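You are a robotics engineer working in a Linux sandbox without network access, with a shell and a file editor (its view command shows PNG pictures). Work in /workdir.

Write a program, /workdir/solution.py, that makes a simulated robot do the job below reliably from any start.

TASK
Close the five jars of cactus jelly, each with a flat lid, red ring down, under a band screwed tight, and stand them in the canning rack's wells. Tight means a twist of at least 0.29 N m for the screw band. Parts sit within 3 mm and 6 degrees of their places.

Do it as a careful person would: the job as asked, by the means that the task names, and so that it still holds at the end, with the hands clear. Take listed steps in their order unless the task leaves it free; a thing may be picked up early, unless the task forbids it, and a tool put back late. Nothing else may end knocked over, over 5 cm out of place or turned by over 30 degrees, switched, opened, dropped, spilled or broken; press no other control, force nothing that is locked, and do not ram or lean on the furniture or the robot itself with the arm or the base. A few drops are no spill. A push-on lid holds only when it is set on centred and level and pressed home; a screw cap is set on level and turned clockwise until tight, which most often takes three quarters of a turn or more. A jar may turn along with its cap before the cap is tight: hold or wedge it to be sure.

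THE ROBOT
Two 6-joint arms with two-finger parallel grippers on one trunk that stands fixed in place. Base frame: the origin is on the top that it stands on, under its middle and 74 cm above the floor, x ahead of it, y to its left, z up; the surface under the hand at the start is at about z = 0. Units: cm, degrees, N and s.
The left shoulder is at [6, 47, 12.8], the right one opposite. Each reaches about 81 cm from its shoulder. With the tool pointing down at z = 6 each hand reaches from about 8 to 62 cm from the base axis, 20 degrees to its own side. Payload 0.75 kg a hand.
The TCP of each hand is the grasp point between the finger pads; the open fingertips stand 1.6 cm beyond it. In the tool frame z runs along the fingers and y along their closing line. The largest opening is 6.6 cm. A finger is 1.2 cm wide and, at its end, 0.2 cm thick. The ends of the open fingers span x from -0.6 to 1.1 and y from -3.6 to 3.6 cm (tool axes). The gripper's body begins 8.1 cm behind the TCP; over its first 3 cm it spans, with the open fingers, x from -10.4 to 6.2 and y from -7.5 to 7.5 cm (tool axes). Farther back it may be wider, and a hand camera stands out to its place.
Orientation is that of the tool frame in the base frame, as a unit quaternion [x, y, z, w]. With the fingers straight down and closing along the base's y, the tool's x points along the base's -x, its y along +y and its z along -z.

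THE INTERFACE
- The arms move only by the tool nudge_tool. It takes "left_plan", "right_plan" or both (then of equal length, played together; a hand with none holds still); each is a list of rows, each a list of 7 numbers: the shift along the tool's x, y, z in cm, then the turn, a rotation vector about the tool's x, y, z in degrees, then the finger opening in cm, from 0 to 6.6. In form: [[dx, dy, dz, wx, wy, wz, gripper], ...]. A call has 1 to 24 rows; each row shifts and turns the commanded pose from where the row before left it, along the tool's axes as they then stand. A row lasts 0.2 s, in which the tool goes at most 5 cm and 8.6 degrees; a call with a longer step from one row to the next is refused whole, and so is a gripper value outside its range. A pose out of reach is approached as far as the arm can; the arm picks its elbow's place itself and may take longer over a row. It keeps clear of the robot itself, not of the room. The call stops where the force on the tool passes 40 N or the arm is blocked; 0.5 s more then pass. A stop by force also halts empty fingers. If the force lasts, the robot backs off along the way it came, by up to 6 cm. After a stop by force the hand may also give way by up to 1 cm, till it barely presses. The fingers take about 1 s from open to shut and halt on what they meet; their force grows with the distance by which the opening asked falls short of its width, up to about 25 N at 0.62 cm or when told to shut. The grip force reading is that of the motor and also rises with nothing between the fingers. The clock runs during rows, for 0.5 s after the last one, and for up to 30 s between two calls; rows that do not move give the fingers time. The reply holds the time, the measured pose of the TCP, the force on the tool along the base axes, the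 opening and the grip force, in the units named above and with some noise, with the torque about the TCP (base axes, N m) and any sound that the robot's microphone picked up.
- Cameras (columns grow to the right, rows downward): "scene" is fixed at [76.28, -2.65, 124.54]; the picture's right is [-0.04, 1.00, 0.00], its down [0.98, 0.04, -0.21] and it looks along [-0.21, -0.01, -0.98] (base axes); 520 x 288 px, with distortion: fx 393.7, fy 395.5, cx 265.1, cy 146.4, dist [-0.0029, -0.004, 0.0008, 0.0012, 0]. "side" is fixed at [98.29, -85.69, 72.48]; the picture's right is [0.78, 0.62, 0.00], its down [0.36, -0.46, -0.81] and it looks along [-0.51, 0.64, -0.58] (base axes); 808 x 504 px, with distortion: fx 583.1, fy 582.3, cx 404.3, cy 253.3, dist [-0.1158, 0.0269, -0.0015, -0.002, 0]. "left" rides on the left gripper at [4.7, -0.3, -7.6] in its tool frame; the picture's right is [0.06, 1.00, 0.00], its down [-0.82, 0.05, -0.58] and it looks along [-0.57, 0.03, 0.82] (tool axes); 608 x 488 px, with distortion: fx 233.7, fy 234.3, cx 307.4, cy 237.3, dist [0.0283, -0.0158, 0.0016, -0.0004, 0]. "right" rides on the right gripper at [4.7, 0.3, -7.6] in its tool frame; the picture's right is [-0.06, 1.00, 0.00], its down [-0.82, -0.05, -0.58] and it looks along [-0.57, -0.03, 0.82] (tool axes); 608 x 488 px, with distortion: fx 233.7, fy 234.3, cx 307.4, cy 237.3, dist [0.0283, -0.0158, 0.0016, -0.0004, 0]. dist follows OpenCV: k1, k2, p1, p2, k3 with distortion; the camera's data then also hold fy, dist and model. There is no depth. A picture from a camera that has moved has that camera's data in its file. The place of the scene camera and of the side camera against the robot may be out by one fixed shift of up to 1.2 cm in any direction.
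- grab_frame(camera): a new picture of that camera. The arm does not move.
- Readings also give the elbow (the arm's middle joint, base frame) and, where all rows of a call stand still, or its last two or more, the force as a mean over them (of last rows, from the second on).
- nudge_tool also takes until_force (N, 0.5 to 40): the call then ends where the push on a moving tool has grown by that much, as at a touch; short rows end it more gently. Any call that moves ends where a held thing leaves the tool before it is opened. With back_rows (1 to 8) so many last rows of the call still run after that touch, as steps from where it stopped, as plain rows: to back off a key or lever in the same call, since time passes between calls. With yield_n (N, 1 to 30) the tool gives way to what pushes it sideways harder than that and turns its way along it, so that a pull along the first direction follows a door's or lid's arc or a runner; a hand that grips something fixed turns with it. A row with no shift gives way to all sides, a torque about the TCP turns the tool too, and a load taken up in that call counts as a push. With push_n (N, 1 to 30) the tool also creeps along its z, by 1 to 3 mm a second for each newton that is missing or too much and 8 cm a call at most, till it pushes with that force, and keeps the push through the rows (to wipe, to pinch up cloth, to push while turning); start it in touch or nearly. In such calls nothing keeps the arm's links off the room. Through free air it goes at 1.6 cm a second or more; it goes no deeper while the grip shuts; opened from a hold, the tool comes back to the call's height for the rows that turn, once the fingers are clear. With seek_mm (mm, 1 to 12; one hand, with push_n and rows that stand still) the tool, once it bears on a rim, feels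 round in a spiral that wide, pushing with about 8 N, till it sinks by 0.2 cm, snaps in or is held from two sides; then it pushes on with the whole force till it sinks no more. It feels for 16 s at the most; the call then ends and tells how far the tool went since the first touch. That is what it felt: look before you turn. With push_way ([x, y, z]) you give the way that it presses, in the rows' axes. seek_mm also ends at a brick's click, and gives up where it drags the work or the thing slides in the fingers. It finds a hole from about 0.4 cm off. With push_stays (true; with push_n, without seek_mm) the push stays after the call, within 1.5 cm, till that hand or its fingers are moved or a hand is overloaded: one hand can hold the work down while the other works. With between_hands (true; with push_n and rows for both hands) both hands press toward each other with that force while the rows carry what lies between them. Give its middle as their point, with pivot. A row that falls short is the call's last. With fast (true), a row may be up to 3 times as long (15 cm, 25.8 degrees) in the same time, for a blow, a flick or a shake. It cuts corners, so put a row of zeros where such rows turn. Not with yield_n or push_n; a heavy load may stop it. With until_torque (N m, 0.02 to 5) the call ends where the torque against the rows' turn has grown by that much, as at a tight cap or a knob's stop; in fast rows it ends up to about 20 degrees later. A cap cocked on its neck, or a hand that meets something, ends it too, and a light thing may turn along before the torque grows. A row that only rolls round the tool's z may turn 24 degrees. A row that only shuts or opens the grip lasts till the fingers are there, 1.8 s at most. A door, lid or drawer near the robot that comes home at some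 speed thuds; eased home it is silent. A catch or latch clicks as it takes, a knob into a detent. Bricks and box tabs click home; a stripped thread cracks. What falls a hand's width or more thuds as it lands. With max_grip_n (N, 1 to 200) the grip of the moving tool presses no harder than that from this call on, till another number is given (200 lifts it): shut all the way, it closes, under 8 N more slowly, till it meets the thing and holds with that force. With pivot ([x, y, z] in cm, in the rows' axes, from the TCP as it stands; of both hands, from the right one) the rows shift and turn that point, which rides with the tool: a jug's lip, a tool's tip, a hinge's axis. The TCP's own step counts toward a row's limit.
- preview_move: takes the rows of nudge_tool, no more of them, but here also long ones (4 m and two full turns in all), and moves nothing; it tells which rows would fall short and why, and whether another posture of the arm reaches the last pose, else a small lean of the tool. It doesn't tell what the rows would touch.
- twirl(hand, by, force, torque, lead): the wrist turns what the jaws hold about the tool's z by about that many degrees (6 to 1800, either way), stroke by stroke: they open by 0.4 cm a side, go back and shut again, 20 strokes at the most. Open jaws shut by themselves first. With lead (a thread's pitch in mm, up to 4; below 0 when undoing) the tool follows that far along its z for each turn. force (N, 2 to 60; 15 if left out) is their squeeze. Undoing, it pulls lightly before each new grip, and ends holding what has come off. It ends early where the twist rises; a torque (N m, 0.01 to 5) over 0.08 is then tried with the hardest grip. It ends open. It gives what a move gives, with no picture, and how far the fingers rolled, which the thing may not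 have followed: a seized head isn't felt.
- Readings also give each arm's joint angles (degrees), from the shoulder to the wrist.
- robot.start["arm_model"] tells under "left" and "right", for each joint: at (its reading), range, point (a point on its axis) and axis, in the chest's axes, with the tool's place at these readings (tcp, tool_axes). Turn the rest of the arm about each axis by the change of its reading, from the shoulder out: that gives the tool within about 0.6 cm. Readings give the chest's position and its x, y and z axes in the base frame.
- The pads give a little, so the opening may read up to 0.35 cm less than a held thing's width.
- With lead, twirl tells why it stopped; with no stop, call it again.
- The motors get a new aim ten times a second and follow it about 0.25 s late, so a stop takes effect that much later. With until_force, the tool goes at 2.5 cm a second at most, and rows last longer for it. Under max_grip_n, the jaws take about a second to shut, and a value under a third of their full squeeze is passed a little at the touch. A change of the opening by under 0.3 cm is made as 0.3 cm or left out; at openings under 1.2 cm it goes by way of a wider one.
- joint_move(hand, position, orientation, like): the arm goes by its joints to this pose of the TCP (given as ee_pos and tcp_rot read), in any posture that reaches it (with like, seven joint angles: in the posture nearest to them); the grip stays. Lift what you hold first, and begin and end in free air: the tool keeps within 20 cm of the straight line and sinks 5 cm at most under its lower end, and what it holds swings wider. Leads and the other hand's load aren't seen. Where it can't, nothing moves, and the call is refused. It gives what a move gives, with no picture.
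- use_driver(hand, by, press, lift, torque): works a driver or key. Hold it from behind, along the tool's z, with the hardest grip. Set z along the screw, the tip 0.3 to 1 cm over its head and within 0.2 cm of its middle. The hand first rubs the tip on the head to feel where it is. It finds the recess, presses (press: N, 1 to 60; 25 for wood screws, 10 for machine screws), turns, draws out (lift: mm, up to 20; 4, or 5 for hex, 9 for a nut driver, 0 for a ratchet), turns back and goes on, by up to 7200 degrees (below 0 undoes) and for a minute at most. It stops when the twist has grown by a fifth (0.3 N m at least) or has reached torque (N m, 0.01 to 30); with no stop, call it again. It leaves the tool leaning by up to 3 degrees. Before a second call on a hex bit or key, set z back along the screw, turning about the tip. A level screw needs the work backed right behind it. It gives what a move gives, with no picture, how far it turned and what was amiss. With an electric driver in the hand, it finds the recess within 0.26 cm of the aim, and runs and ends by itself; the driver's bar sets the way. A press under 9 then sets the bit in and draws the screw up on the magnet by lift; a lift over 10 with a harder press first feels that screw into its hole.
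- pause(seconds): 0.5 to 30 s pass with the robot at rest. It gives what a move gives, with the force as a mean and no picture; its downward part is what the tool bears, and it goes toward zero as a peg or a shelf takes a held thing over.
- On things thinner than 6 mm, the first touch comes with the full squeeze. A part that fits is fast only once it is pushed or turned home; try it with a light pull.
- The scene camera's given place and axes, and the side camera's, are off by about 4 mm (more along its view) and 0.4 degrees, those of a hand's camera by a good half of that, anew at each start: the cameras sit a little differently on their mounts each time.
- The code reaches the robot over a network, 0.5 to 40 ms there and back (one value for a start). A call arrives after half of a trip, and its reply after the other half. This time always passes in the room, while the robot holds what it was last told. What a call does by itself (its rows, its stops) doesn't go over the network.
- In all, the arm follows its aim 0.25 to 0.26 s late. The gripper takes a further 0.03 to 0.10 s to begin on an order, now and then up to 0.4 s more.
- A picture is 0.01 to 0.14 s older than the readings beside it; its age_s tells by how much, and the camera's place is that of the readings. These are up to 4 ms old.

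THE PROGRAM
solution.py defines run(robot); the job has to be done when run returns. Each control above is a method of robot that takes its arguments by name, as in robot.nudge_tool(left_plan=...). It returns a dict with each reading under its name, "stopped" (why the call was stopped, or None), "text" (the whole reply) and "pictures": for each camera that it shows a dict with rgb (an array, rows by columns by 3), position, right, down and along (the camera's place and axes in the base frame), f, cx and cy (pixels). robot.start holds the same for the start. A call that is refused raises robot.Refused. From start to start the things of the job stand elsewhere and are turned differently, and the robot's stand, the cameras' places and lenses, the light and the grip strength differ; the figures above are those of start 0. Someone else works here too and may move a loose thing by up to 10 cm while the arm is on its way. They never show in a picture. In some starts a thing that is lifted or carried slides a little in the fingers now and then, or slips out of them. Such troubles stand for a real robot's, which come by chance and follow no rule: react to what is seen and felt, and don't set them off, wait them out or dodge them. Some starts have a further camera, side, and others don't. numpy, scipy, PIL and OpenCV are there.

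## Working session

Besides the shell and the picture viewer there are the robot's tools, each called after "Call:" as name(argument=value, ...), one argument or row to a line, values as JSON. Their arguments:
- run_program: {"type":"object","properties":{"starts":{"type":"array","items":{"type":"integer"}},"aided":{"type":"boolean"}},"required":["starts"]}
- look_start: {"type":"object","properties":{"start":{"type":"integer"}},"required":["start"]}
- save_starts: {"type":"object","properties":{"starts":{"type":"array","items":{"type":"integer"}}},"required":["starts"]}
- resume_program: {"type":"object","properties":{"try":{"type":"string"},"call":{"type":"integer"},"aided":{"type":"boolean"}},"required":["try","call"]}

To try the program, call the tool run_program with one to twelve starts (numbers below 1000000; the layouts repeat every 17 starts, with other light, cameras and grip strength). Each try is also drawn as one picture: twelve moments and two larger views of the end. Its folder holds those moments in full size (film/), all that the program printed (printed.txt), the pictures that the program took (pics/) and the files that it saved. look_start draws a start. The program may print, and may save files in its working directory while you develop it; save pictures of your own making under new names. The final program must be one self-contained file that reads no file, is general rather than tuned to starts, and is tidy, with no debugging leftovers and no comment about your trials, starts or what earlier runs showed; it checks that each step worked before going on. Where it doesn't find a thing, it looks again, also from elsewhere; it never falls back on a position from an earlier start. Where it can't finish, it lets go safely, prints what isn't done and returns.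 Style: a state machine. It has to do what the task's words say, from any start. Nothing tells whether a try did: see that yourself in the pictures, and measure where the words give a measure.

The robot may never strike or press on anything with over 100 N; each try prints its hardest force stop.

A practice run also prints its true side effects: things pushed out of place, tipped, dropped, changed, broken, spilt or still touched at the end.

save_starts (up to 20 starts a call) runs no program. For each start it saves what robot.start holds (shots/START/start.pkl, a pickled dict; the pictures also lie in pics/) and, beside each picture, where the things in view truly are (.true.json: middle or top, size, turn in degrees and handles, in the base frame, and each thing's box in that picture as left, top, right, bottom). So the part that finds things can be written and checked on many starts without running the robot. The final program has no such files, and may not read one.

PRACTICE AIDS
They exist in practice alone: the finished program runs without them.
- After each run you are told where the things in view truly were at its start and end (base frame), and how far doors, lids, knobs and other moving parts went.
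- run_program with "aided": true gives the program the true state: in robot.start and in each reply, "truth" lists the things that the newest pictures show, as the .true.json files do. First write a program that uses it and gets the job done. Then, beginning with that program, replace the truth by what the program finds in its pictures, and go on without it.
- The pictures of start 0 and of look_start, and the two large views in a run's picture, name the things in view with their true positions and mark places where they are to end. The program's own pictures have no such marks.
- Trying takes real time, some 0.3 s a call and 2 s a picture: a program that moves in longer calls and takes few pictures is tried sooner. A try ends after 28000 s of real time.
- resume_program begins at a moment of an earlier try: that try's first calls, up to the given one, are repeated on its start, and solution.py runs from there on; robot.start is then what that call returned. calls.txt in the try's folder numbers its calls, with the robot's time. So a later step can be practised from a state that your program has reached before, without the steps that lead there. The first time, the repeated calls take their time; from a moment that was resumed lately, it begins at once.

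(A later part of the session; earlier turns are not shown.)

```bash
cd /workdir && cat src/c_arm.py
```

```text
# ---------------------------------------------------------------- the arms

OPEN = 6.6
JOINTS = [0, 1, 3, 4, 5, 6]
BACKLASH = np.array([0.25, 0.2, 0.56, 0.1, 0.16, 0.33])
SOFTNESS = np.array([0.23, 0.23, 0.25, 0.0, 0.0, 0.0])  # degrees per N m
# How far off the readings may be: joint zeros (degrees), the arm's foot, the tool's place (cm) and its turn.
ERROR_SPREAD = np.array([0.01, 1.0, 1.0, 3.0, 3.0, 3.0, 0.01, 0.01, 0.5, 0.3, 0.3, 0.3, 0.4, 0.4, 0.4])


# The hand's bulk in the tool frame: rail, mount, camera and wrist, and one finger counted from its pad.
PALM = np.vstack([box((-2.5, 2.5), (-7.5, 7.5), (-8.1, -11.1)), box((-10.4, -6.0), (-2.2, 2.2), (-8.0, -12.0)),
                  box((3.2, 6.2), (-1.8, 1.8), (-7.6, -11.0)), box((-2.5, 2.5), (-2.5, 2.5), (-11.1, -22.5))])
FINGER = np.vstack([box((-2.0, 2.35), (0.75, 4.3), (-5.6, -8.0)), *(
    np.linspace(tip, root, 8) for tip, root in (([TIP_BACK, TIP_THICK, TIP_Z], [2.3, 3.3, -5.4]), ([TIP_BACK, 0, TIP_Z], [2.3, 0.7, -5.4]),
                                               ([TIP_FRONT, 0, TIP_Z], [-2.3, 0.6, -4.4]), ([TIP_FRONT, TIP_THICK, TIP_Z], [-2.3, 2.6, -5.4])))])
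# The links' undersides, from their joints: toward the next joint, along the joint's axis, and up.
UPPER_ARM = np.vstack([box((12.0, 30.0), (-2.2, 2.2), (-1.4, -1.4), 1.2), box((28.3, 28.3), (-4.7, 4.7), (-7.6, -1.4), 1.2)]) @ turn(EY, 11.3)
FOREARM = np.vstack([box((0.0, 6.0), (-5.1, 5.1), (-1.7, -1.7), 1.5), box((7.5, 30.0), (-2.4, 2.4), (-2.2, -2.2), 1.6)])
BERTH = 2.0  # the room that the arms like to keep round them


class Link:
    """The robot and its newest readings."""

    def __init__(self, robot):
        self.robot, self.reading = robot, robot.start
        self.count = 0  # DEV
        self.truth = robot.start.get("truth")  # DEV

    def call(self, name, **arguments):
        self.count += 1  # DEV
        try:
            reply = getattr(self.robot, name)(**arguments)
        except self.robot.Refused as refusal:
            raise Trouble(f"the robot refused a call ({refusal})") from refusal
        if "left_ee_pos" in reply:
            self.reading = reply
        self.truth = reply.get("truth") or self.truth  # DEV
        return reply


class Linkage:
    """An arm's kinematics, and the errors of its readings as far as its camera has shown them."""

    def __init__(self, start, hand):
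        model, chest, origin = start["arm_model"][hand], np.array(start["chest axes"]).T, start["chest position"]
        self.zero, self.limits = np.array(model["at"])[JOINTS], np.array(model["range"])[JOINTS]
        self.points = np.array(model["point"])[JOINTS] @ chest.T + origin
        self.axes = unit(np.array(model["axis"])[JOINTS] @ chest.T)
        u, _, v = np.linalg.svd(chest @ np.array(model["tool_axes"]).T)
        self.tool = chest @ model["tcp"] + origin, u @ v
        self.error = np.zeros(len(ERROR_SPREAD))
        self.sightings = []

    def chain(self, q):
        """The tool's pose as it is read at these angles, and each joint's place and axis."""
        rotation, shift, points, axes = np.eye(3), np.zeros(3), [], []
        for point, axis, angle in zip(self.points, self.axes, q - self.zero):
            points.append(rotation @ point + shift)
            axes.append(rotation @ axis)
            joint = turn(axis, angle)
            rotation, shift = rotation @ joint, shift + rotation @ (point - joint @ point)
        return rotation @ self.tool[0] + shift, rotation @ self.tool[1], np.array(points), np.array(axes)

    def true_chain(self, q):
        p, r, points, axes = self.chain(q + self.error[:6])
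        foot, shift, twist = self.error[6:].reshape(3, 3)
        return p + foot + r @ shift, r @ to_matrix(twist), points + foot, axes

    @staticmethod
    def jacobian(point, points, axes):
        return np.vstack([cross(axes, point - points).T * RADIAN, axes.T])

    def angles(self, reading, hand):
        """The joint angles, refined by the finer readings of the tool and the elbow."""
        rough = np.array(reading[hand + "_joint angles"])[JOINTS]
        p, r, points, axes = self.chain(rough)
        elbow = self.jacobian(points[2], points, axes)[:3] * [1, 1, 0, 0, 0, 0]
        seen = Rotation.from_quat(reading[hand + "_tcp_rot"]).as_matrix()
        misfit = np.r_[reading[hand + "_ee_pos"] - p, to_vector(seen @ r.T), reading[hand + "_elbow"] - points[2]]
        weight = 1 / np.repeat([0.01, 0.04, 0.015, 0.04, 0.04], 3)
        rows = np.vstack([self.jacobian(p, points, axes), elbow, np.eye(6)]) * weight[:, None]
        return rough + np.linalg.lstsq(rows, np.r_[misfit, np.zeros(6)] * weight, rcond=None)[0]

    def solve(self, p, r, q, point=np.zeros(3)):
        """Angles near q for a true pose, and the miss. With a straight wrist it may turn round the tool's point."""
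        q, goal = np.array(q, float), p + r @ point
        weight = np.array([50, 50, 50, 5, 5, 0.5])
        for _ in range(40):
            at, axes_now, points, axes = self.true_chain(q)
            at = at + axes_now @ point
            misfit = np.r_[goal - at, to_vector(r @ axes_now.T)]
            calm = np.eye(6)[3] * max(np.cos(q[4] * RADIAN), 0) ** 16 / 6
            rows = np.vstack([self.jacobian(at, points, axes) * weight[:, None], calm, 0.02 * np.eye(6)])
            step = np.linalg.lstsq(rows, np.r_[misfit * weight, -calm @ q, np.zeros(6)], rcond=None)[0]
            q = np.clip(q + step / max(1, np.abs(step).max() / 15), *(self.limits + [3, -3]).T)
            if np.abs(step).max() < 0.005:
                break
        return q, size(misfit * [1, 1, 1, 0.1, 0.1, 0.02])

    def calibrate(self):
        """Finds the errors under which all sightings of each part agree, with level tops at their usual heights."""
        heights = dict(sighting[1:3] for sighting in self.sightings)
        keys, count, places = list(heights), len(self.error), {}
        for slack in (10.0, 4.0, 2.0, 2.0, 2.0):
            chains = {q: self.true_chain(np.array(q)) for q in {sighting[0] for sighting in self.sightings}}
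            basis, rows, misfits = np.eye(count + 3 * len(keys)), [], []
            for q, key, _, eye, centre, normal in self.sightings:
                p, r, points, axes = chains[q]
                at, up, sight, column = p + r @ centre, r @ normal, r @ (centre - eye), count + 3 * keys.index(key)
                row, weight = np.zeros((5, len(basis))), np.eye(5) / 0.05
                row[:3, :count] = np.c_[self.jacobian(at, points, axes)[:3], np.eye(3), r, cross(r.T, at - p).T * RADIAN]
                row[3:, :count] = np.c_[cross(axes, up).T, np.zeros((3, 6)), cross(r.T, up).T][:2] * RADIAN
                row[:3, column:column + 3] = -np.eye(3)
                far = max(size(sight), 15)
                weight[:3, :3] = np.vstack([spokes(unit(sight), 4)[:2] / (0.0025 * far), unit(sight) / (0.0007 * far ** 2)])
                rows.append(weight @ row)
                misfits.append(weight @ np.r_[places.setdefault(key, at) - at, -up[:2]])
            rows = np.vstack([*rows, basis[count + 2::3] / 0.1])
            misfits = np.concatenate([*misfits, [(heights[key] - places[key][2]) / 0.1 for key in keys]])
            weighted, prior = rows.T / (1 + (misfits / slack) ** 2), basis[:count] / ERROR_SPREAD[:, None]
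            step = np.linalg.solve(weighted @ rows + prior.T @ prior, weighted @ misfits - prior.T @ (self.error / ERROR_SPREAD))
            self.error = self.error + step[:count]
            places = {key: places[key] + shift for key, shift in zip(keys, step[count:].reshape(-1, 3))}
        self.fitness = np.median(np.abs(misfits[:5 * len(self.sightings)].reshape(-1, 5)), 0)  # DEV
        return places


class Arm:
    """Moves one hand by true poses, making up for the joints' friction, and takes its pictures."""

    def __init__(self, link, hand, room):
        self.link, self.hand, self.room, self.model = link, hand, room, Linkage(link.robot.start, hand)
        self.shoulder, self.opening, self.load, self.held = self.model.points[1], OPEN, 0.0, None
        self.known, self.camera_errors, self.astray = (None, None), [], False
        self.restart()

    def read(self, name):
        return np.array(self.link.reading[f"{self.hand}_{name}"])

    @property
    def q(self):
        if self.known[0] is not self.link.reading:
            self.known = self.link.reading, self.model.angles(self.link.reading, self.hand)
        return self.known[1]

    @property
    def pose(self):
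        return self.model.true_chain(self.q)[:2]

    @property
    def width(self):
        return float(self.read("gripper_width"))

    @property
    def carried(self):
        return self.held.moved(*self.pose)

    @property
    def gripping(self):
        return self.width > max(self.opening + 0.08, 0.3)

    def touches(self, part):
        """Whether both fingers bear on a part that is given in the tool frame."""
        face = np.vstack([np.linspace([x, 0, TIP_Z], [1.9 * x - 0.5, 0.16, 0], 4) for x in (TIP_FRONT, 0.4, TIP_BACK)])
        return all(-1.3 < part.distance((face + EY * self.width / 2) * [1, side, 1]).min() < 0.35 for side in (1, -1))

    def hold(self, part, load=0.0):
        p, r = self.pose
        self.held, self.load = part.moved(-r.T @ p, r.T), load

    def restart(self):
        """After a stop the robot's command is where the tool stands."""
        self.command, self.bias, self.aim, self.anchor = self.model.chain(self.q)[:2], np.zeros(6), self.pose, PAD

    def facing(self, p):
        return bearing(np.asarray(p) - self.shoulder)

    def play(self, rows, **options):
        for first in range(0, len(rows), 24):
            plan = [[float(v) for v in row] for row in rows[first:first + 24]]
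            reply = self.link.call("nudge_tool", **{self.hand + "_plan": plan}, **options)
            self.astray = self.astray or any("out of reach" in name for name in reply)
            if any("out of reach" in name for name in reply): print("  !", self.link.count, [v for k, v in reply.items() if "reach" in k])  # DEV
            if reply["stopped"]: print("  ! stop", self.link.count, [l for l in reply["text"].split("\n") if l.startswith(self.hand + "_") and l[len(self.hand) + 1] in "ecg" or ":" not in l[:22]], len(plan))  # DEV
            if reply["stopped"]:
                self.restart()
                raise Trouble(reply["stopped"].split(";")[0])

    def send(self, commands):
        """Commands one set of joint angles after the other."""
        rows = []
        for command in commands:
            (p0, r0), (p, r) = self.command, self.model.chain(command)[:2]
            spin = to_vector(r0.T @ r)
            n = int(max(1, np.ceil(size(p - p0) / 4.9), np.ceil(size(spin) / 8.5)))
            rows += [[*((r0 @ to_matrix(spin * i / n)).T @ (p - p0) / n), *(spin / n), self.opening] for i in range(n)]
            self.command = p, r
        self.play(rows)

    def lead(self, q, way, push=0.0):
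        """How far the joints' command has to be ahead for them to move this way and push down with this force."""
        p, r, points, axes = self.model.chain(q)
        levers = [self.model.jacobian(at, points, axes)[2] / RADIAN / 100 for at in (p, points[2], points[4], p - 10 * r[:, 2])]
        torque = levers[0] * (self.load - push)
        burden = np.eye(6)[1] * (sum(levers[1:]) + 0.12 * torque)
        sag = 1.25 * burden + 0.9 * np.eye(6)[1] + SOFTNESS * torque * [1, 0.35, 1, 1, 1, 1]
        return self.bias + sag + way * (BACKLASH + 0.5 * np.abs(burden))

    def track(self, path, learn=True):
        """Follows joint angles; each joint is led by its backlash, in the way that it is moving."""
        path = np.vstack([self.q, path])
        ways = np.clip(np.diff(path, axis=0) * (len(path) - 1) / 0.06, -1, 1)
        commands = [q + self.lead(q, way) for q, way in zip(path, np.vstack([ways[0], ways]))]
        self.send(commands[int(len(ways) == 1):])
        if learn:
            miss = path[-1] - self.q
            self.bias = np.clip(self.bias + (abs(ways[-1]) > 0.9) * np.where(abs(miss) > 0.25, 0.8, 0.5) * miss, -2.5, 2.5)

    def line(self, q, point, at, r, step, spin_step=6.0):
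        """The postures that take a point of the tool from where it is in a posture straight to a place."""
        p0, r0 = self.model.true_chain(q)[:2]
        spin, first, path = to_vector(r0.T @ r), p0 + r0 @ point, []
        n = int(max(1, np.ceil(size(at - first) / step), np.ceil(size(spin) / spin_step)))
        for share in np.arange(1, n + 1) / n:
            axes = r0 @ to_matrix(spin * share)
            q, miss = self.model.solve(first + share * (at - first) - axes @ point, axes, q, point)
            if miss > (0.4 if share == 1 else 2.0):
                raise Trouble(f"the {self.hand} hand does not reach {at.round()}")
            path.append(q)
        return path

    def put(self, point, at, r=None, step=2.0, spin_step=6.0, exact=None, learn=True):
        """Takes a point of the tool straight to a place, and to within exact cm if that is given."""
        r = self.aim[1] if r is None else r
        self.track(self.line(self.q, point, at, r, step, spin_step), learn)
        self.aim, self.anchor = (at - r @ point, r), point
        if exact:
            self.settle(point, exact)

    def room_along(self, q, point, poses, spare):
        """The least room on straight lines through these places and attitudes, with elbow and wrist kept bent."""
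        path = [q]
        try:
            for at, r in poses:
                path += self.line(path[-1], point, at, r, 2.5, 8.0)
        except Trouble:
            return -np.inf
        return min(min(self.room_at(q, spare), 0.1 * (q[2] - 25), 0.1 * (q[4] - 15)) for q in path)

    def shift(self, by, **options):
        self.put(self.anchor, self.aim[0] + self.aim[1] @ self.anchor + by, **options)

    def settle(self, point, exact):
        """Trims the pose with as few joints as will do, since each joint that moves lands a little off."""
        weight, before = 1 / np.repeat([0.03, 0.4], 3), np.inf
        for _ in range(5):
            p, r, points, axes = self.model.true_chain(self.q)
            goal_p, goal_r = self.model.true_chain(self.model.solve(*self.aim, self.q, point)[0])[:2]
            misfit = np.r_[goal_p + goal_r @ point - p - r @ point, to_vector(goal_r @ r.T)]
            if size(misfit[:3]) < exact and size(misfit[3:]) < 1 or size(misfit[:3]) > max(0.3, 0.85 * before):
                return
            before, choices = size(misfit[:3]), []
            for base, shoulder, elbow, roll in itertools.product((0, 1), repeat=4):
                rows = self.model.jacobian(p + r @ point, points, axes) * weight[:, None] * [base, shoulder, elbow, 1, 1, roll]
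                step = np.linalg.solve(rows.T @ rows + 0.3 * np.eye(6), rows.T @ (misfit * weight))
                cost = size(rows @ step - misfit * weight) ** 2 + size(0.08 * rows) ** 2 + 0.3 * step @ step
                choices.append((cost, step))
            self.track([self.q + min(choices, key=lambda choice: choice[0])[1]])

    def posture(self, point, at, r, near=None):
        """Joint angles, with elbow and wrist both bent, that put a point of the tool at a place; None if there are none."""
        if near is None:
            base = self.model.zero[0] + self.model.axes[0, 2] * (self.facing(at) - self.facing(self.model.tool[0]))
            near = [base, 10, 80, 0, max(90 - angle_between(r[:, 2], -UP), 45), 0]
        q, miss = self.model.solve(at - r @ point, r, near, point)
        return q if miss < 0.25 and q[2] > 27 and q[4] > 13 else None

    def bulk(self, q):
        """Points that fill the arm's links, the hand and what it holds."""
        p, r, points, axes = self.model.true_chain(q)
        finger = FINGER + [0, self.opening / 2, 0]
        tool = np.vstack([PALM, finger, finger * [1, -1, 1], *([self.held.outline()] if self.held else [])])
        links = [points[first] + shape @ np.array([way, axes[1], cross(way, axes[1])]) for first, shape, way in
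                 ((1, UPPER_ARM, unit(points[2] - points[1])), (2, FOREARM, unit(points[4] - points[2])))]
        return np.vstack([p + tool @ r.T, *links])

    def room_at(self, q, spare=()):
        if q is None:
            return -np.inf
        points, mount = self.bulk(q), Part("arm's foot", self.shoulder + 4 * UP)
        return min(self.room.distance(points, spare), mount.distance(points[:len(PALM)]).min())

    def raised(self, q, level):
        """The posture lifted, and drawn in as far as it must be, till the hand is above a level."""
        (p, r), rise = self.model.true_chain(q)[:2], level - self.bulk(q)[:-len(UPPER_ARM) - len(FOREARM), 2].min()
        for pull in (0.0, 0.3, 0.6, 1.0) if rise > 0 else ():
            lifted = self.posture(np.zeros(3), p + rise * (UP - pull * heading(self.facing(p))), r, q)
            if lifted is not None:
                return lifted
        return q

    def stages(self, q0, q1, step):
        """Into how many steps of this length the move between two postures falls."""
        (p0, r0), (p1, r1) = self.model.true_chain(q0)[:2], self.model.true_chain(q1)[:2]
        spin = max(size(to_vector(r0.T @ r1)), np.abs(q1 - q0).max())
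        return int(np.ceil(max(size(p1 - p0) / step, spin / (1.8 * step))))

    def route(self, start, goal, spare):
        """The lowest way between two postures that has room, as the postures at its corners."""
        routes = []
        for level in (0.0, 4.0, 6.2, 9.0, 13.2, 17.0, 22.0, 29.0):
            corners = [start, self.raised(start, level), self.raised(goal, level), goal]
            path = np.vstack([np.linspace(a, b, self.stages(a, b, 2.5) + 1) for a, b in zip(corners, corners[1:])])
            gaps = np.array([self.room_at(q, spare) for q in path])
            steps = 0.4 * np.arange(len(path)) - 0.6
            wanted = np.minimum(BERTH, np.minimum(gaps[0] + steps, gaps[-1] + steps[::-1]))
            routes.append((np.min(gaps - wanted), corners))
            if routes[-1][0] >= 0:
                break
        spare_room, corners = max(routes, key=lambda route: route[0])
        if spare_room < 0: print("  ! tight route", self.hand, round(spare_room, 2))  # DEV
        if spare_room < -BERTH:
            raise Trouble(f"there is no free way for the {self.hand} arm")
        return corners

    def travel(self, point, at, r, spare=(), exact=None):
        """Takes a point of the tool to a place, round what is in the way, starting and stopping gently."""
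        goal = self.posture(point, at, r)
        if goal is None:
            raise Trouble(f"the {self.hand} hand does not reach {at.round()}")
        if self.astray:
            self.astray = False
            self.link.call("joint_move", hand=self.hand, position=self.read("ee_pos").tolist(),
                           orientation=self.read("tcp_rot").tolist(), like=self.read("joint angles").tolist())
            self.restart()
        corners = self.route(self.q, goal, spare)
        for a, b in zip(corners, corners[1:]):
            count = self.stages(a, b, 2.0 if self.load else 3.5)
            stops = np.linspace(a, b, int(np.ceil(count / 19)) + 1)
            for first, last in zip(stops, stops[1:]):
                speeds = np.r_[0.3, 0.7, np.ones(int(np.ceil(count / (len(stops) - 1))) - 1), 0.6, 0.25]
                self.track(first + np.outer(np.cumsum(speeds) / speeds.sum(), last - first))
        self.aim, self.anchor = (at - r @ point, r), point
        if exact:
            self.settle(point, exact)

    def try_view(self, place, distance, pitch, roll=0.0, yaw=0.0, study_fingers=False):
        """A picture of a place from this distance; the hand leans and turns otherwise where it must."""
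        aside = np.copysign(0.5 * distance + 1.5, -self.held.centre[1] - 1) if self.held else 0.0
        point = np.array([4.7 - 0.14 * distance, aside, 0.99 * distance - 7.6])
        for off, more in itertools.product((0, 20, -20), (0, 7, 14, -7, 21, 28, -14, 35, 42, -21)):
            r = attitude(self.facing(place) + yaw + off, pitch + more, roll)
            if self.room_at(self.posture(point, place, r)) > 0.5 * BERTH:
                self.travel(point, place, r)
                shot = self.look(study_fingers)
                if self.held:
                    shot.hide(self.carried.outline(), 4)
                return shot

    def view(self, place, *pose, **options):
        shot = self.try_view(place, *pose, **options)
        if not shot:
            raise Trouble(f"the {self.hand} camera gets no view of {place.round()}")
        return shot

    def park(self):
        """Draws the hand back above the arm's own side of the top."""
        at = at_height(self.shoulder, 24.0) + 30.0 * EX
        if size(self.pose[0] - at) > 5:
            self.travel(PAD, at, attitude(0.0, 15.0))

    def fingers(self, *openings, force=200.0):
        self.opening = openings[-1]
        self.play([[0, 0, 0, 0, 0, 0, opening] for opening in openings], max_grip_n=force)
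        return self.width

    def open(self):
        """The gripper leaves out small changes, so from a light grip it opens by way of a narrower aim."""
        for detour, force in (([], 200.0), ([OPEN - 0.5], 4.0), ([OPEN - 0.5], 200.0)):
            if self.opening < OPEN or self.width < OPEN - 0.06 or self.read("finger_force") > 2.5:
                self.fingers(*detour, OPEN, force=force)

    def let_go(self, opening=OPEN):
        self.held, self.load = None, 0.0
        if opening < OPEN:
            self.fingers(opening)
        else:
            self.open()

    def withdraw(self):
        """Lifts the hand off whatever it was at."""
        self.aim = self.pose
        if not self.held:
            self.let_go(OPEN if self.opening > 3 else 2.6)
        if self.aim[0][2] < 15 or self.room_at(self.q) < 1:
            self.shift(4.5 * UP, step=0.7, learn=False)

    def release(self):
        """The last resort: what is held is lowered till it touches, and let go."""
        with suppress(Trouble):
            if self.held:
                down = 2.0 * self.pose[1][2]
                self.play([[*-down, 0, 0, 0, self.opening]] * int(self.pose[0][2] / 2), until_force=15.0)
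        with suppress(Trouble):
            self.let_go(OPEN if self.opening > 3 else 2.6)
            self.play([[0, 0, -2.0, 0, 0, 0, self.opening]] * 3)

    def look(self, study_fingers=False):
        """A picture of the hand camera, placed in the true frame."""
        shot = Shot(self.link.call("grab_frame", camera=self.hand)["pictures"][self.hand])
        p, r = self.model.chain(self.q)[:2]
        shot.move(-r.T @ p, r.T)
        shot.q = self.q
        if study_fingers:
            self.camera_errors.append(camera_error(shot, *finger_edges(self.width), (14, 9, 5, 3, 2)))
        best = sorted(self.camera_errors, key=lambda error: -error[1])[:5]
        shot.origin = shot.origin + (np.median([error[0] for error in best], 0) if best else 0)
        shot.hide_fingers(np.zeros(3), np.eye(3), self.width)
        shot.tool = np.zeros(3), np.eye(3)
        self.place(shot)
        keep(self, shot)  # DEV
        return shot

    def place(self, shot):
        """Puts a shot where the newest calibration has it."""
        (p0, r0), (p, r) = shot.tool, self.model.true_chain(shot.q)[:2]
        shot.move(p - r @ r0.T @ p0, r @ r0.T)
        shot.tool = p, r

    def note(self, shot, key, height, seen):
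        p, r = shot.tool
        self.model.sightings.append((tuple(shot.q), key, height, (shot.origin - p) @ r, (seen.centre - p) @ r, seen.normal @ r))
```

```bash
cd /workdir && cat src/d_find.py src/e_room.py
```

```text
# ---------------------------------------------------------------- finding the parts

USUAL_TOP = {"lid": 2.58, "band": 2.65, "jar": 10.6}


def kind_by_colour(shot, centre, normal=UP):
    red, _, grey = colour_shares(shot, centre, normal, [0.6, 1.4, 2.1])
    _, gold_rim, grey_rim = colour_shares(shot, centre, normal, [3.0, 3.2, 3.4])
    if gold_rim > 0.35:
        return "band"
    if red > 0.15:
        return "jar"
    return "lid" if min(grey, grey_rim) > 0.5 else None


def parts_in(shot, kinds, height, rough=False):
    """The parts of these kinds that a picture shows with their tops near a height. Rough, while its tilt is unknown."""
    found = []
    for centre, score in zip(*round_things(shot, height, 36)):
        kind, distance = kind_by_colour(shot, centre), size(centre - shot.origin)
        if score > 0.45 and kind in kinds:
            part = locate(shot, kind, centre, UP, 1.0, 0.1 * distance if rough else 1.6, 8.0)
            part = part if rough or distance > 30 else locate_tilted(shot, part)
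            if part.quality > (0.48 if kind == "jar" else 0.35) and part.shown > 0.4:
                found.append(part)
    return found


def rim_paleness(shot, jar):
    """A jar's mouth has a pale rim, while the wood shows through its foot."""
    out = spokes(jar.normal, 36)
    colours = shot.colours((jar.centre - 0.27 * jar.normal + 3.2 * out)[out @ unit(shot.origin - jar.centre) > 0.4])
    return np.median(colours[:, 2] / (colours[:, 0] + 15)) if len(colours) > 2 else 0.7


def locate_lying(shot, middle, yaw, floor, reach):
    """Fits a jar that lies on its side, by its middle and the heading of its mouth."""
    radius, height = BULK["lying jar"]
    for reach, deep, lean in ((reach, 0.6, 10.0), (0.5, 0.1, 3.0), (0.0, 0.1, 3.0)):
        jar = locate(shot, "lying jar", middle + height / 2 * heading(yaw), heading(yaw), reach, deep, lean)
        middle, yaw = on_plane(shot, jar.middle, floor + radius), bearing(jar.normal)
    return Part("lying jar", middle + height / 2 * heading(yaw), heading(yaw), jar.quality, jar.shown)


def lying_jars_in(shot, floor):
    """Patches of jelly are tried as jars on their sides, turned every way. floor gives the height under a point."""
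    points, pixels = ground_plan(shot, BULK["lying jar"][0], 26, 2)
    jelly = cv2.GaussianBlur(np.float32(jelly_share(shot.pick(shot.image, pixels)) > 0.8) * shot.shows(pixels), (0, 0), 6)
    found = []
    for middle in points[(jelly == cv2.dilate(jelly, np.ones((13, 13)))) & (jelly > 0.2)]:
        fits = [locate_lying(shot, middle, yaw, floor(middle), 3.5) for yaw in range(0, 360, 20)]
        jar = max(fits, key=lambda fit: fit.quality * fit.shown)
        ways = [jar, locate_lying(shot, jar.middle, bearing(-jar.normal), floor(middle), 0.6)]
        found.append(max(ways, key=lambda way: rim_paleness(shot, way) + 0.3 * way.quality))
    return [jar for jar in found if jar.quality > 0.43 and jar.shown > 0.55]


def on_plane(shot, point, height):
    """Where the line of sight through a point meets a level plane."""
    way = point - shot.origin
    return shot.origin + way * (height - shot.origin[2]) / way[2]


def adjust(arm, shots, kinds):
    """Calibrates an arm by pictures of the parts as they lie."""
    places = {}
    for rough in (True, False):
        arm.model.sightings = []
        for shot in shots:
            arm.place(shot)
            for part in parts_in(shot, kinds, USUAL_TOP[kinds[0]], rough):
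                at = on_plane(shot, part.centre, USUAL_TOP[part.kind])
                near = [key for key in places if key[0] == part.kind and apart(places[key], at) < 4.5]
                if part.shown > 0.6 and size(at - shot.origin) < (33 if rough else 38):
                    arm.note(shot, near[0] if near else (part.kind, at.tobytes()), USUAL_TOP[part.kind], part)
            if rough and arm.model.sightings:
                places = arm.model.calibrate()
    if len(arm.model.sightings) < 6:
        raise Trouble(f"the {arm.hand} camera sees too few parts to be calibrated")
    arm.model.calibrate()


# ---------------------------------------------------------------- the fixtures

CARD_SIZE, CARD_LEAN = (30.4, 42.0), 28.0
MAT_SIZE, MAT_TOP = (32.8, 40.2), 1.0
BOARD_SIZE = (33.0, 27.6)
RACK_RADIUS, RACK_FLOOR = 12.3, 0.8
WELLS, WELL_CIRCLE, WELL_HEIGHT = 5, 8.33, 3.65


class Spot:
    """Where a fixture stands and how it is turned."""

    def __init__(self, x, y, yaw=0.0, quality=0.0):
        self.origin, self.yaw, self.axes, self.quality = np.array([x, y, 0.0]), yaw, turn(UP, yaw), quality

    def world(self, points):
        return np.asarray(points, float) @ self.axes.T + self.origin

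    def local(self, points):
        return (np.asarray(points, float) - self.origin) @ self.axes

    def inside(self, point, extent):
        """How far a point lies inside the fixture's edge."""
        return float(np.min(np.array(extent) / 2 - np.abs(self.local(point)[:2])))


def frame_outline(length, width):
    """Points round a rectangle and the outward way at each."""
    run = np.linspace(-0.46, 0.46, 16)[:, None]
    sides = [(sign * a * depth / 2 + run * b * breadth, sign * a + 0 * run)
             for a, b, depth, breadth in ((EX, EY, length, width), (EY, EX, width, length)) for sign in (1, -1)]
    return np.vstack([side[0] for side in sides]), np.vstack([side[1] for side in sides])


def outline(name):
    if name == "rack":
        return RACK_RADIUS * spokes(UP, 48) + RACK_FLOOR * UP, spokes(UP, 48)
    if name == "card":
        points, outward = frame_outline(*CARD_SIZE)
        lean, low = turn(EY, 90 - CARD_LEAN), points[:, 0] > -0.15 * CARD_SIZE[0]
        return (points[low] - CARD_SIZE[0] / 2 * EX) @ lean.T, outward[low] @ lean.T
    points, outward = frame_outline(*(MAT_SIZE if name == "mat" else BOARD_SIZE))
    return points + MAT_TOP * UP, outward


def fit_outline(shot, name, middle, spans):
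    """Finds a pale fixture on the wooden top, by the step in colour round it; spans are x, y and turn."""
    points, outward = outline(name)
    r, g, b = np.moveaxis(cv2.GaussianBlur(shot.image, (0, 0), 0.8), 2, 0)
    warmth = np.where((r + g + b > 130) & (shot.clear > 0), (r - b + 2 * (r - g)) / (r + g + b + 30), np.nan)
    best, spans = np.array(middle, float), np.array(spans, float)
    for step in (1.2, 0.4, 0.15):
        steps = np.array([step, step, 2.5 * step])
        xs, ys, yaws = (at + gap * np.arange(-(span // gap), span // gap + 1) for at, span, gap in zip(best, spans, steps))
        places, found = np.array(list(itertools.product(xs, ys, [0.0])))[:, None], []
        for yaw in yaws:
            inner, outer = (shot.pick(warmth, shot.project(places + (points + side * (0.3 + step / 2) * outward) @ turn(UP, yaw).T))
                            for side in (-1, 1))
            score = np.mean(np.tanh(np.nan_to_num(outer - inner) / 0.05), 1)
            found.append((score.max(), *places[score.argmax(), 0, :2], yaw))
        quality, *best = max(found)
        spans = np.minimum(spans, 1.5 * steps)
    return Spot(*best, quality)


def wells_of(rack):
    return [rack.world(WELL_CIRCLE * heading(72.0 * k) + WELL_HEIGHT * UP) for k in range(WELLS)]


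def find_rack(shot, guess, span):
    """The rack's place by its plate, and its turn by its rings; of the five like turns, the nearest to the guess."""
    x, y = fit_outline(shot, "rack", (*guess.origin[:2], 0.0), (span, span, 0.0)).origin[:2]
    shifts = np.array(list(itertools.product(range(-6, 7, 2), repeat=2)))

    def rings_show(rack):
        drawn = [edge_pixels(shot, edge, well, UP, 40)[1:3] for well in wells_of(rack) for edge in EDGES["well"]]
        pixels, outward = np.concatenate(drawn, axis=1)
        strength = np.maximum(shot.edge_strength(pixels[:, None] + shifts, outward, GREY, 0, 1.4), 0)
        return np.sum(shot.shows(pixels[:, None] + shifts) * strength / (strength + 4), 0).max()

    return max((Spot(x, y, guess.yaw + yaw) for yaw in np.arange(-36, 36, 1.5)), key=rings_show)


def wells_in(shot, rack, numbers=range(WELLS)):
    """The rings that a picture shows well, by their numbers."""
    seen = {k: locate(shot, "well", wells_of(rack)[k], UP, 0.8, 0.5, 1.0) for k in numbers}
    return {k: well for k, well in seen.items() if well.quality > 0.38 and well.shown > 0.5}


def rack_through(centres, weights, guess):
    """The rack whose wells lie nearest to these centres; a single well leaves its turn as guessed."""
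    numbers = list(centres)
    given = np.array([centres[k][:2] for k in numbers])

    def misfit(x):
        gaps = (np.array(wells_of(Spot(*x)))[numbers, :2] - given) * np.array(weights)[:, None]
        return np.r_[gaps.ravel(), 0.02 * (x[2] - guess.yaw)]

    return Spot(*least_squares(misfit, [*guess.origin[:2], guess.yaw], loss="soft_l1", f_scale=0.06).x)


class Room:
    """The fixtures and the loose parts as they were last seen."""

    def __init__(self, scene):
        self.parts = []
        self.fit(scene)

    def fit(self, scene):
        self.card = fit_outline(scene, "card", (28, -5, 0), (14, 16, 24))
        self.mat = fit_outline(scene, "mat", (52, 28, 0), (14, 14, 15))
        self.board = fit_outline(scene, "board", (52, -40, 0), (14, 14, 15))
        self.rack = fit_outline(scene, "rack", (50, -5, 0), (20, 20, 0))

    def floor(self, point):
        """The height of the surface under a point."""
        if max(self.mat.inside(point, MAT_SIZE), self.board.inside(point, BOARD_SIZE)) > 0:
            return MAT_TOP
        return RACK_FLOOR if apart(point, self.rack.origin) < RACK_RADIUS else 0.0

    def shift(self, by):
        self.card, self.mat, self.board, self.rack = (
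            Spot(*(spot.origin + by)[:2], spot.yaw) for spot in (self.card, self.mat, self.board, self.rack))

    def card_distance(self, points):
        half = np.array([*CARD_SIZE, 1.0]) / 2
        return beyond(np.abs(self.card.local(points) @ turn(EY, 90 - CARD_LEAN) + half * [1, 0, 1]) - half).min()

    def distance(self, points, spare=()):
        """The least distance of these points from the card, the rack and the parts, but for the spared ones."""
        gaps = [self.card_distance(points)]
        gaps += [part.distance(points).min() for part in self.parts if part not in spare]
        if self.rack not in spare:
            gaps.append(Part("rack", at_height(self.rack.origin, BULK["rack"][1])).distance(points).min())
        return float(min(gaps))

    def hide_card(self, shot):
        """Its drawings of bands and jars are not to be taken for parts."""
        face = box((-CARD_SIZE[0], 0), np.array([-0.5, 0.5]) * CARD_SIZE[1], (0, 0))
        shot.hide_ahead(self.card.world(face @ turn(EY, 90 - CARD_LEAN).T), 2)

    def of_kind(self, *kinds):
        return [part for part in self.parts if part.kind in kinds]

    def at(self, part):
        """What is now known to be in a part's place."""
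        return next((known for known in self.of_kind(part.kind) if apart(known.centre, part.centre) < 3.5), part)

    def forget(self, *parts):
        self.parts = [part for part in self.parts if part not in parts]

    def learn(self, part):
        """Takes note of a part, in place of whatever was known to be there."""
        self.forget(*[known for known in self.parts if apart(known.middle, part.middle) < 3.5])
        self.parts.append(part)
        return part
```

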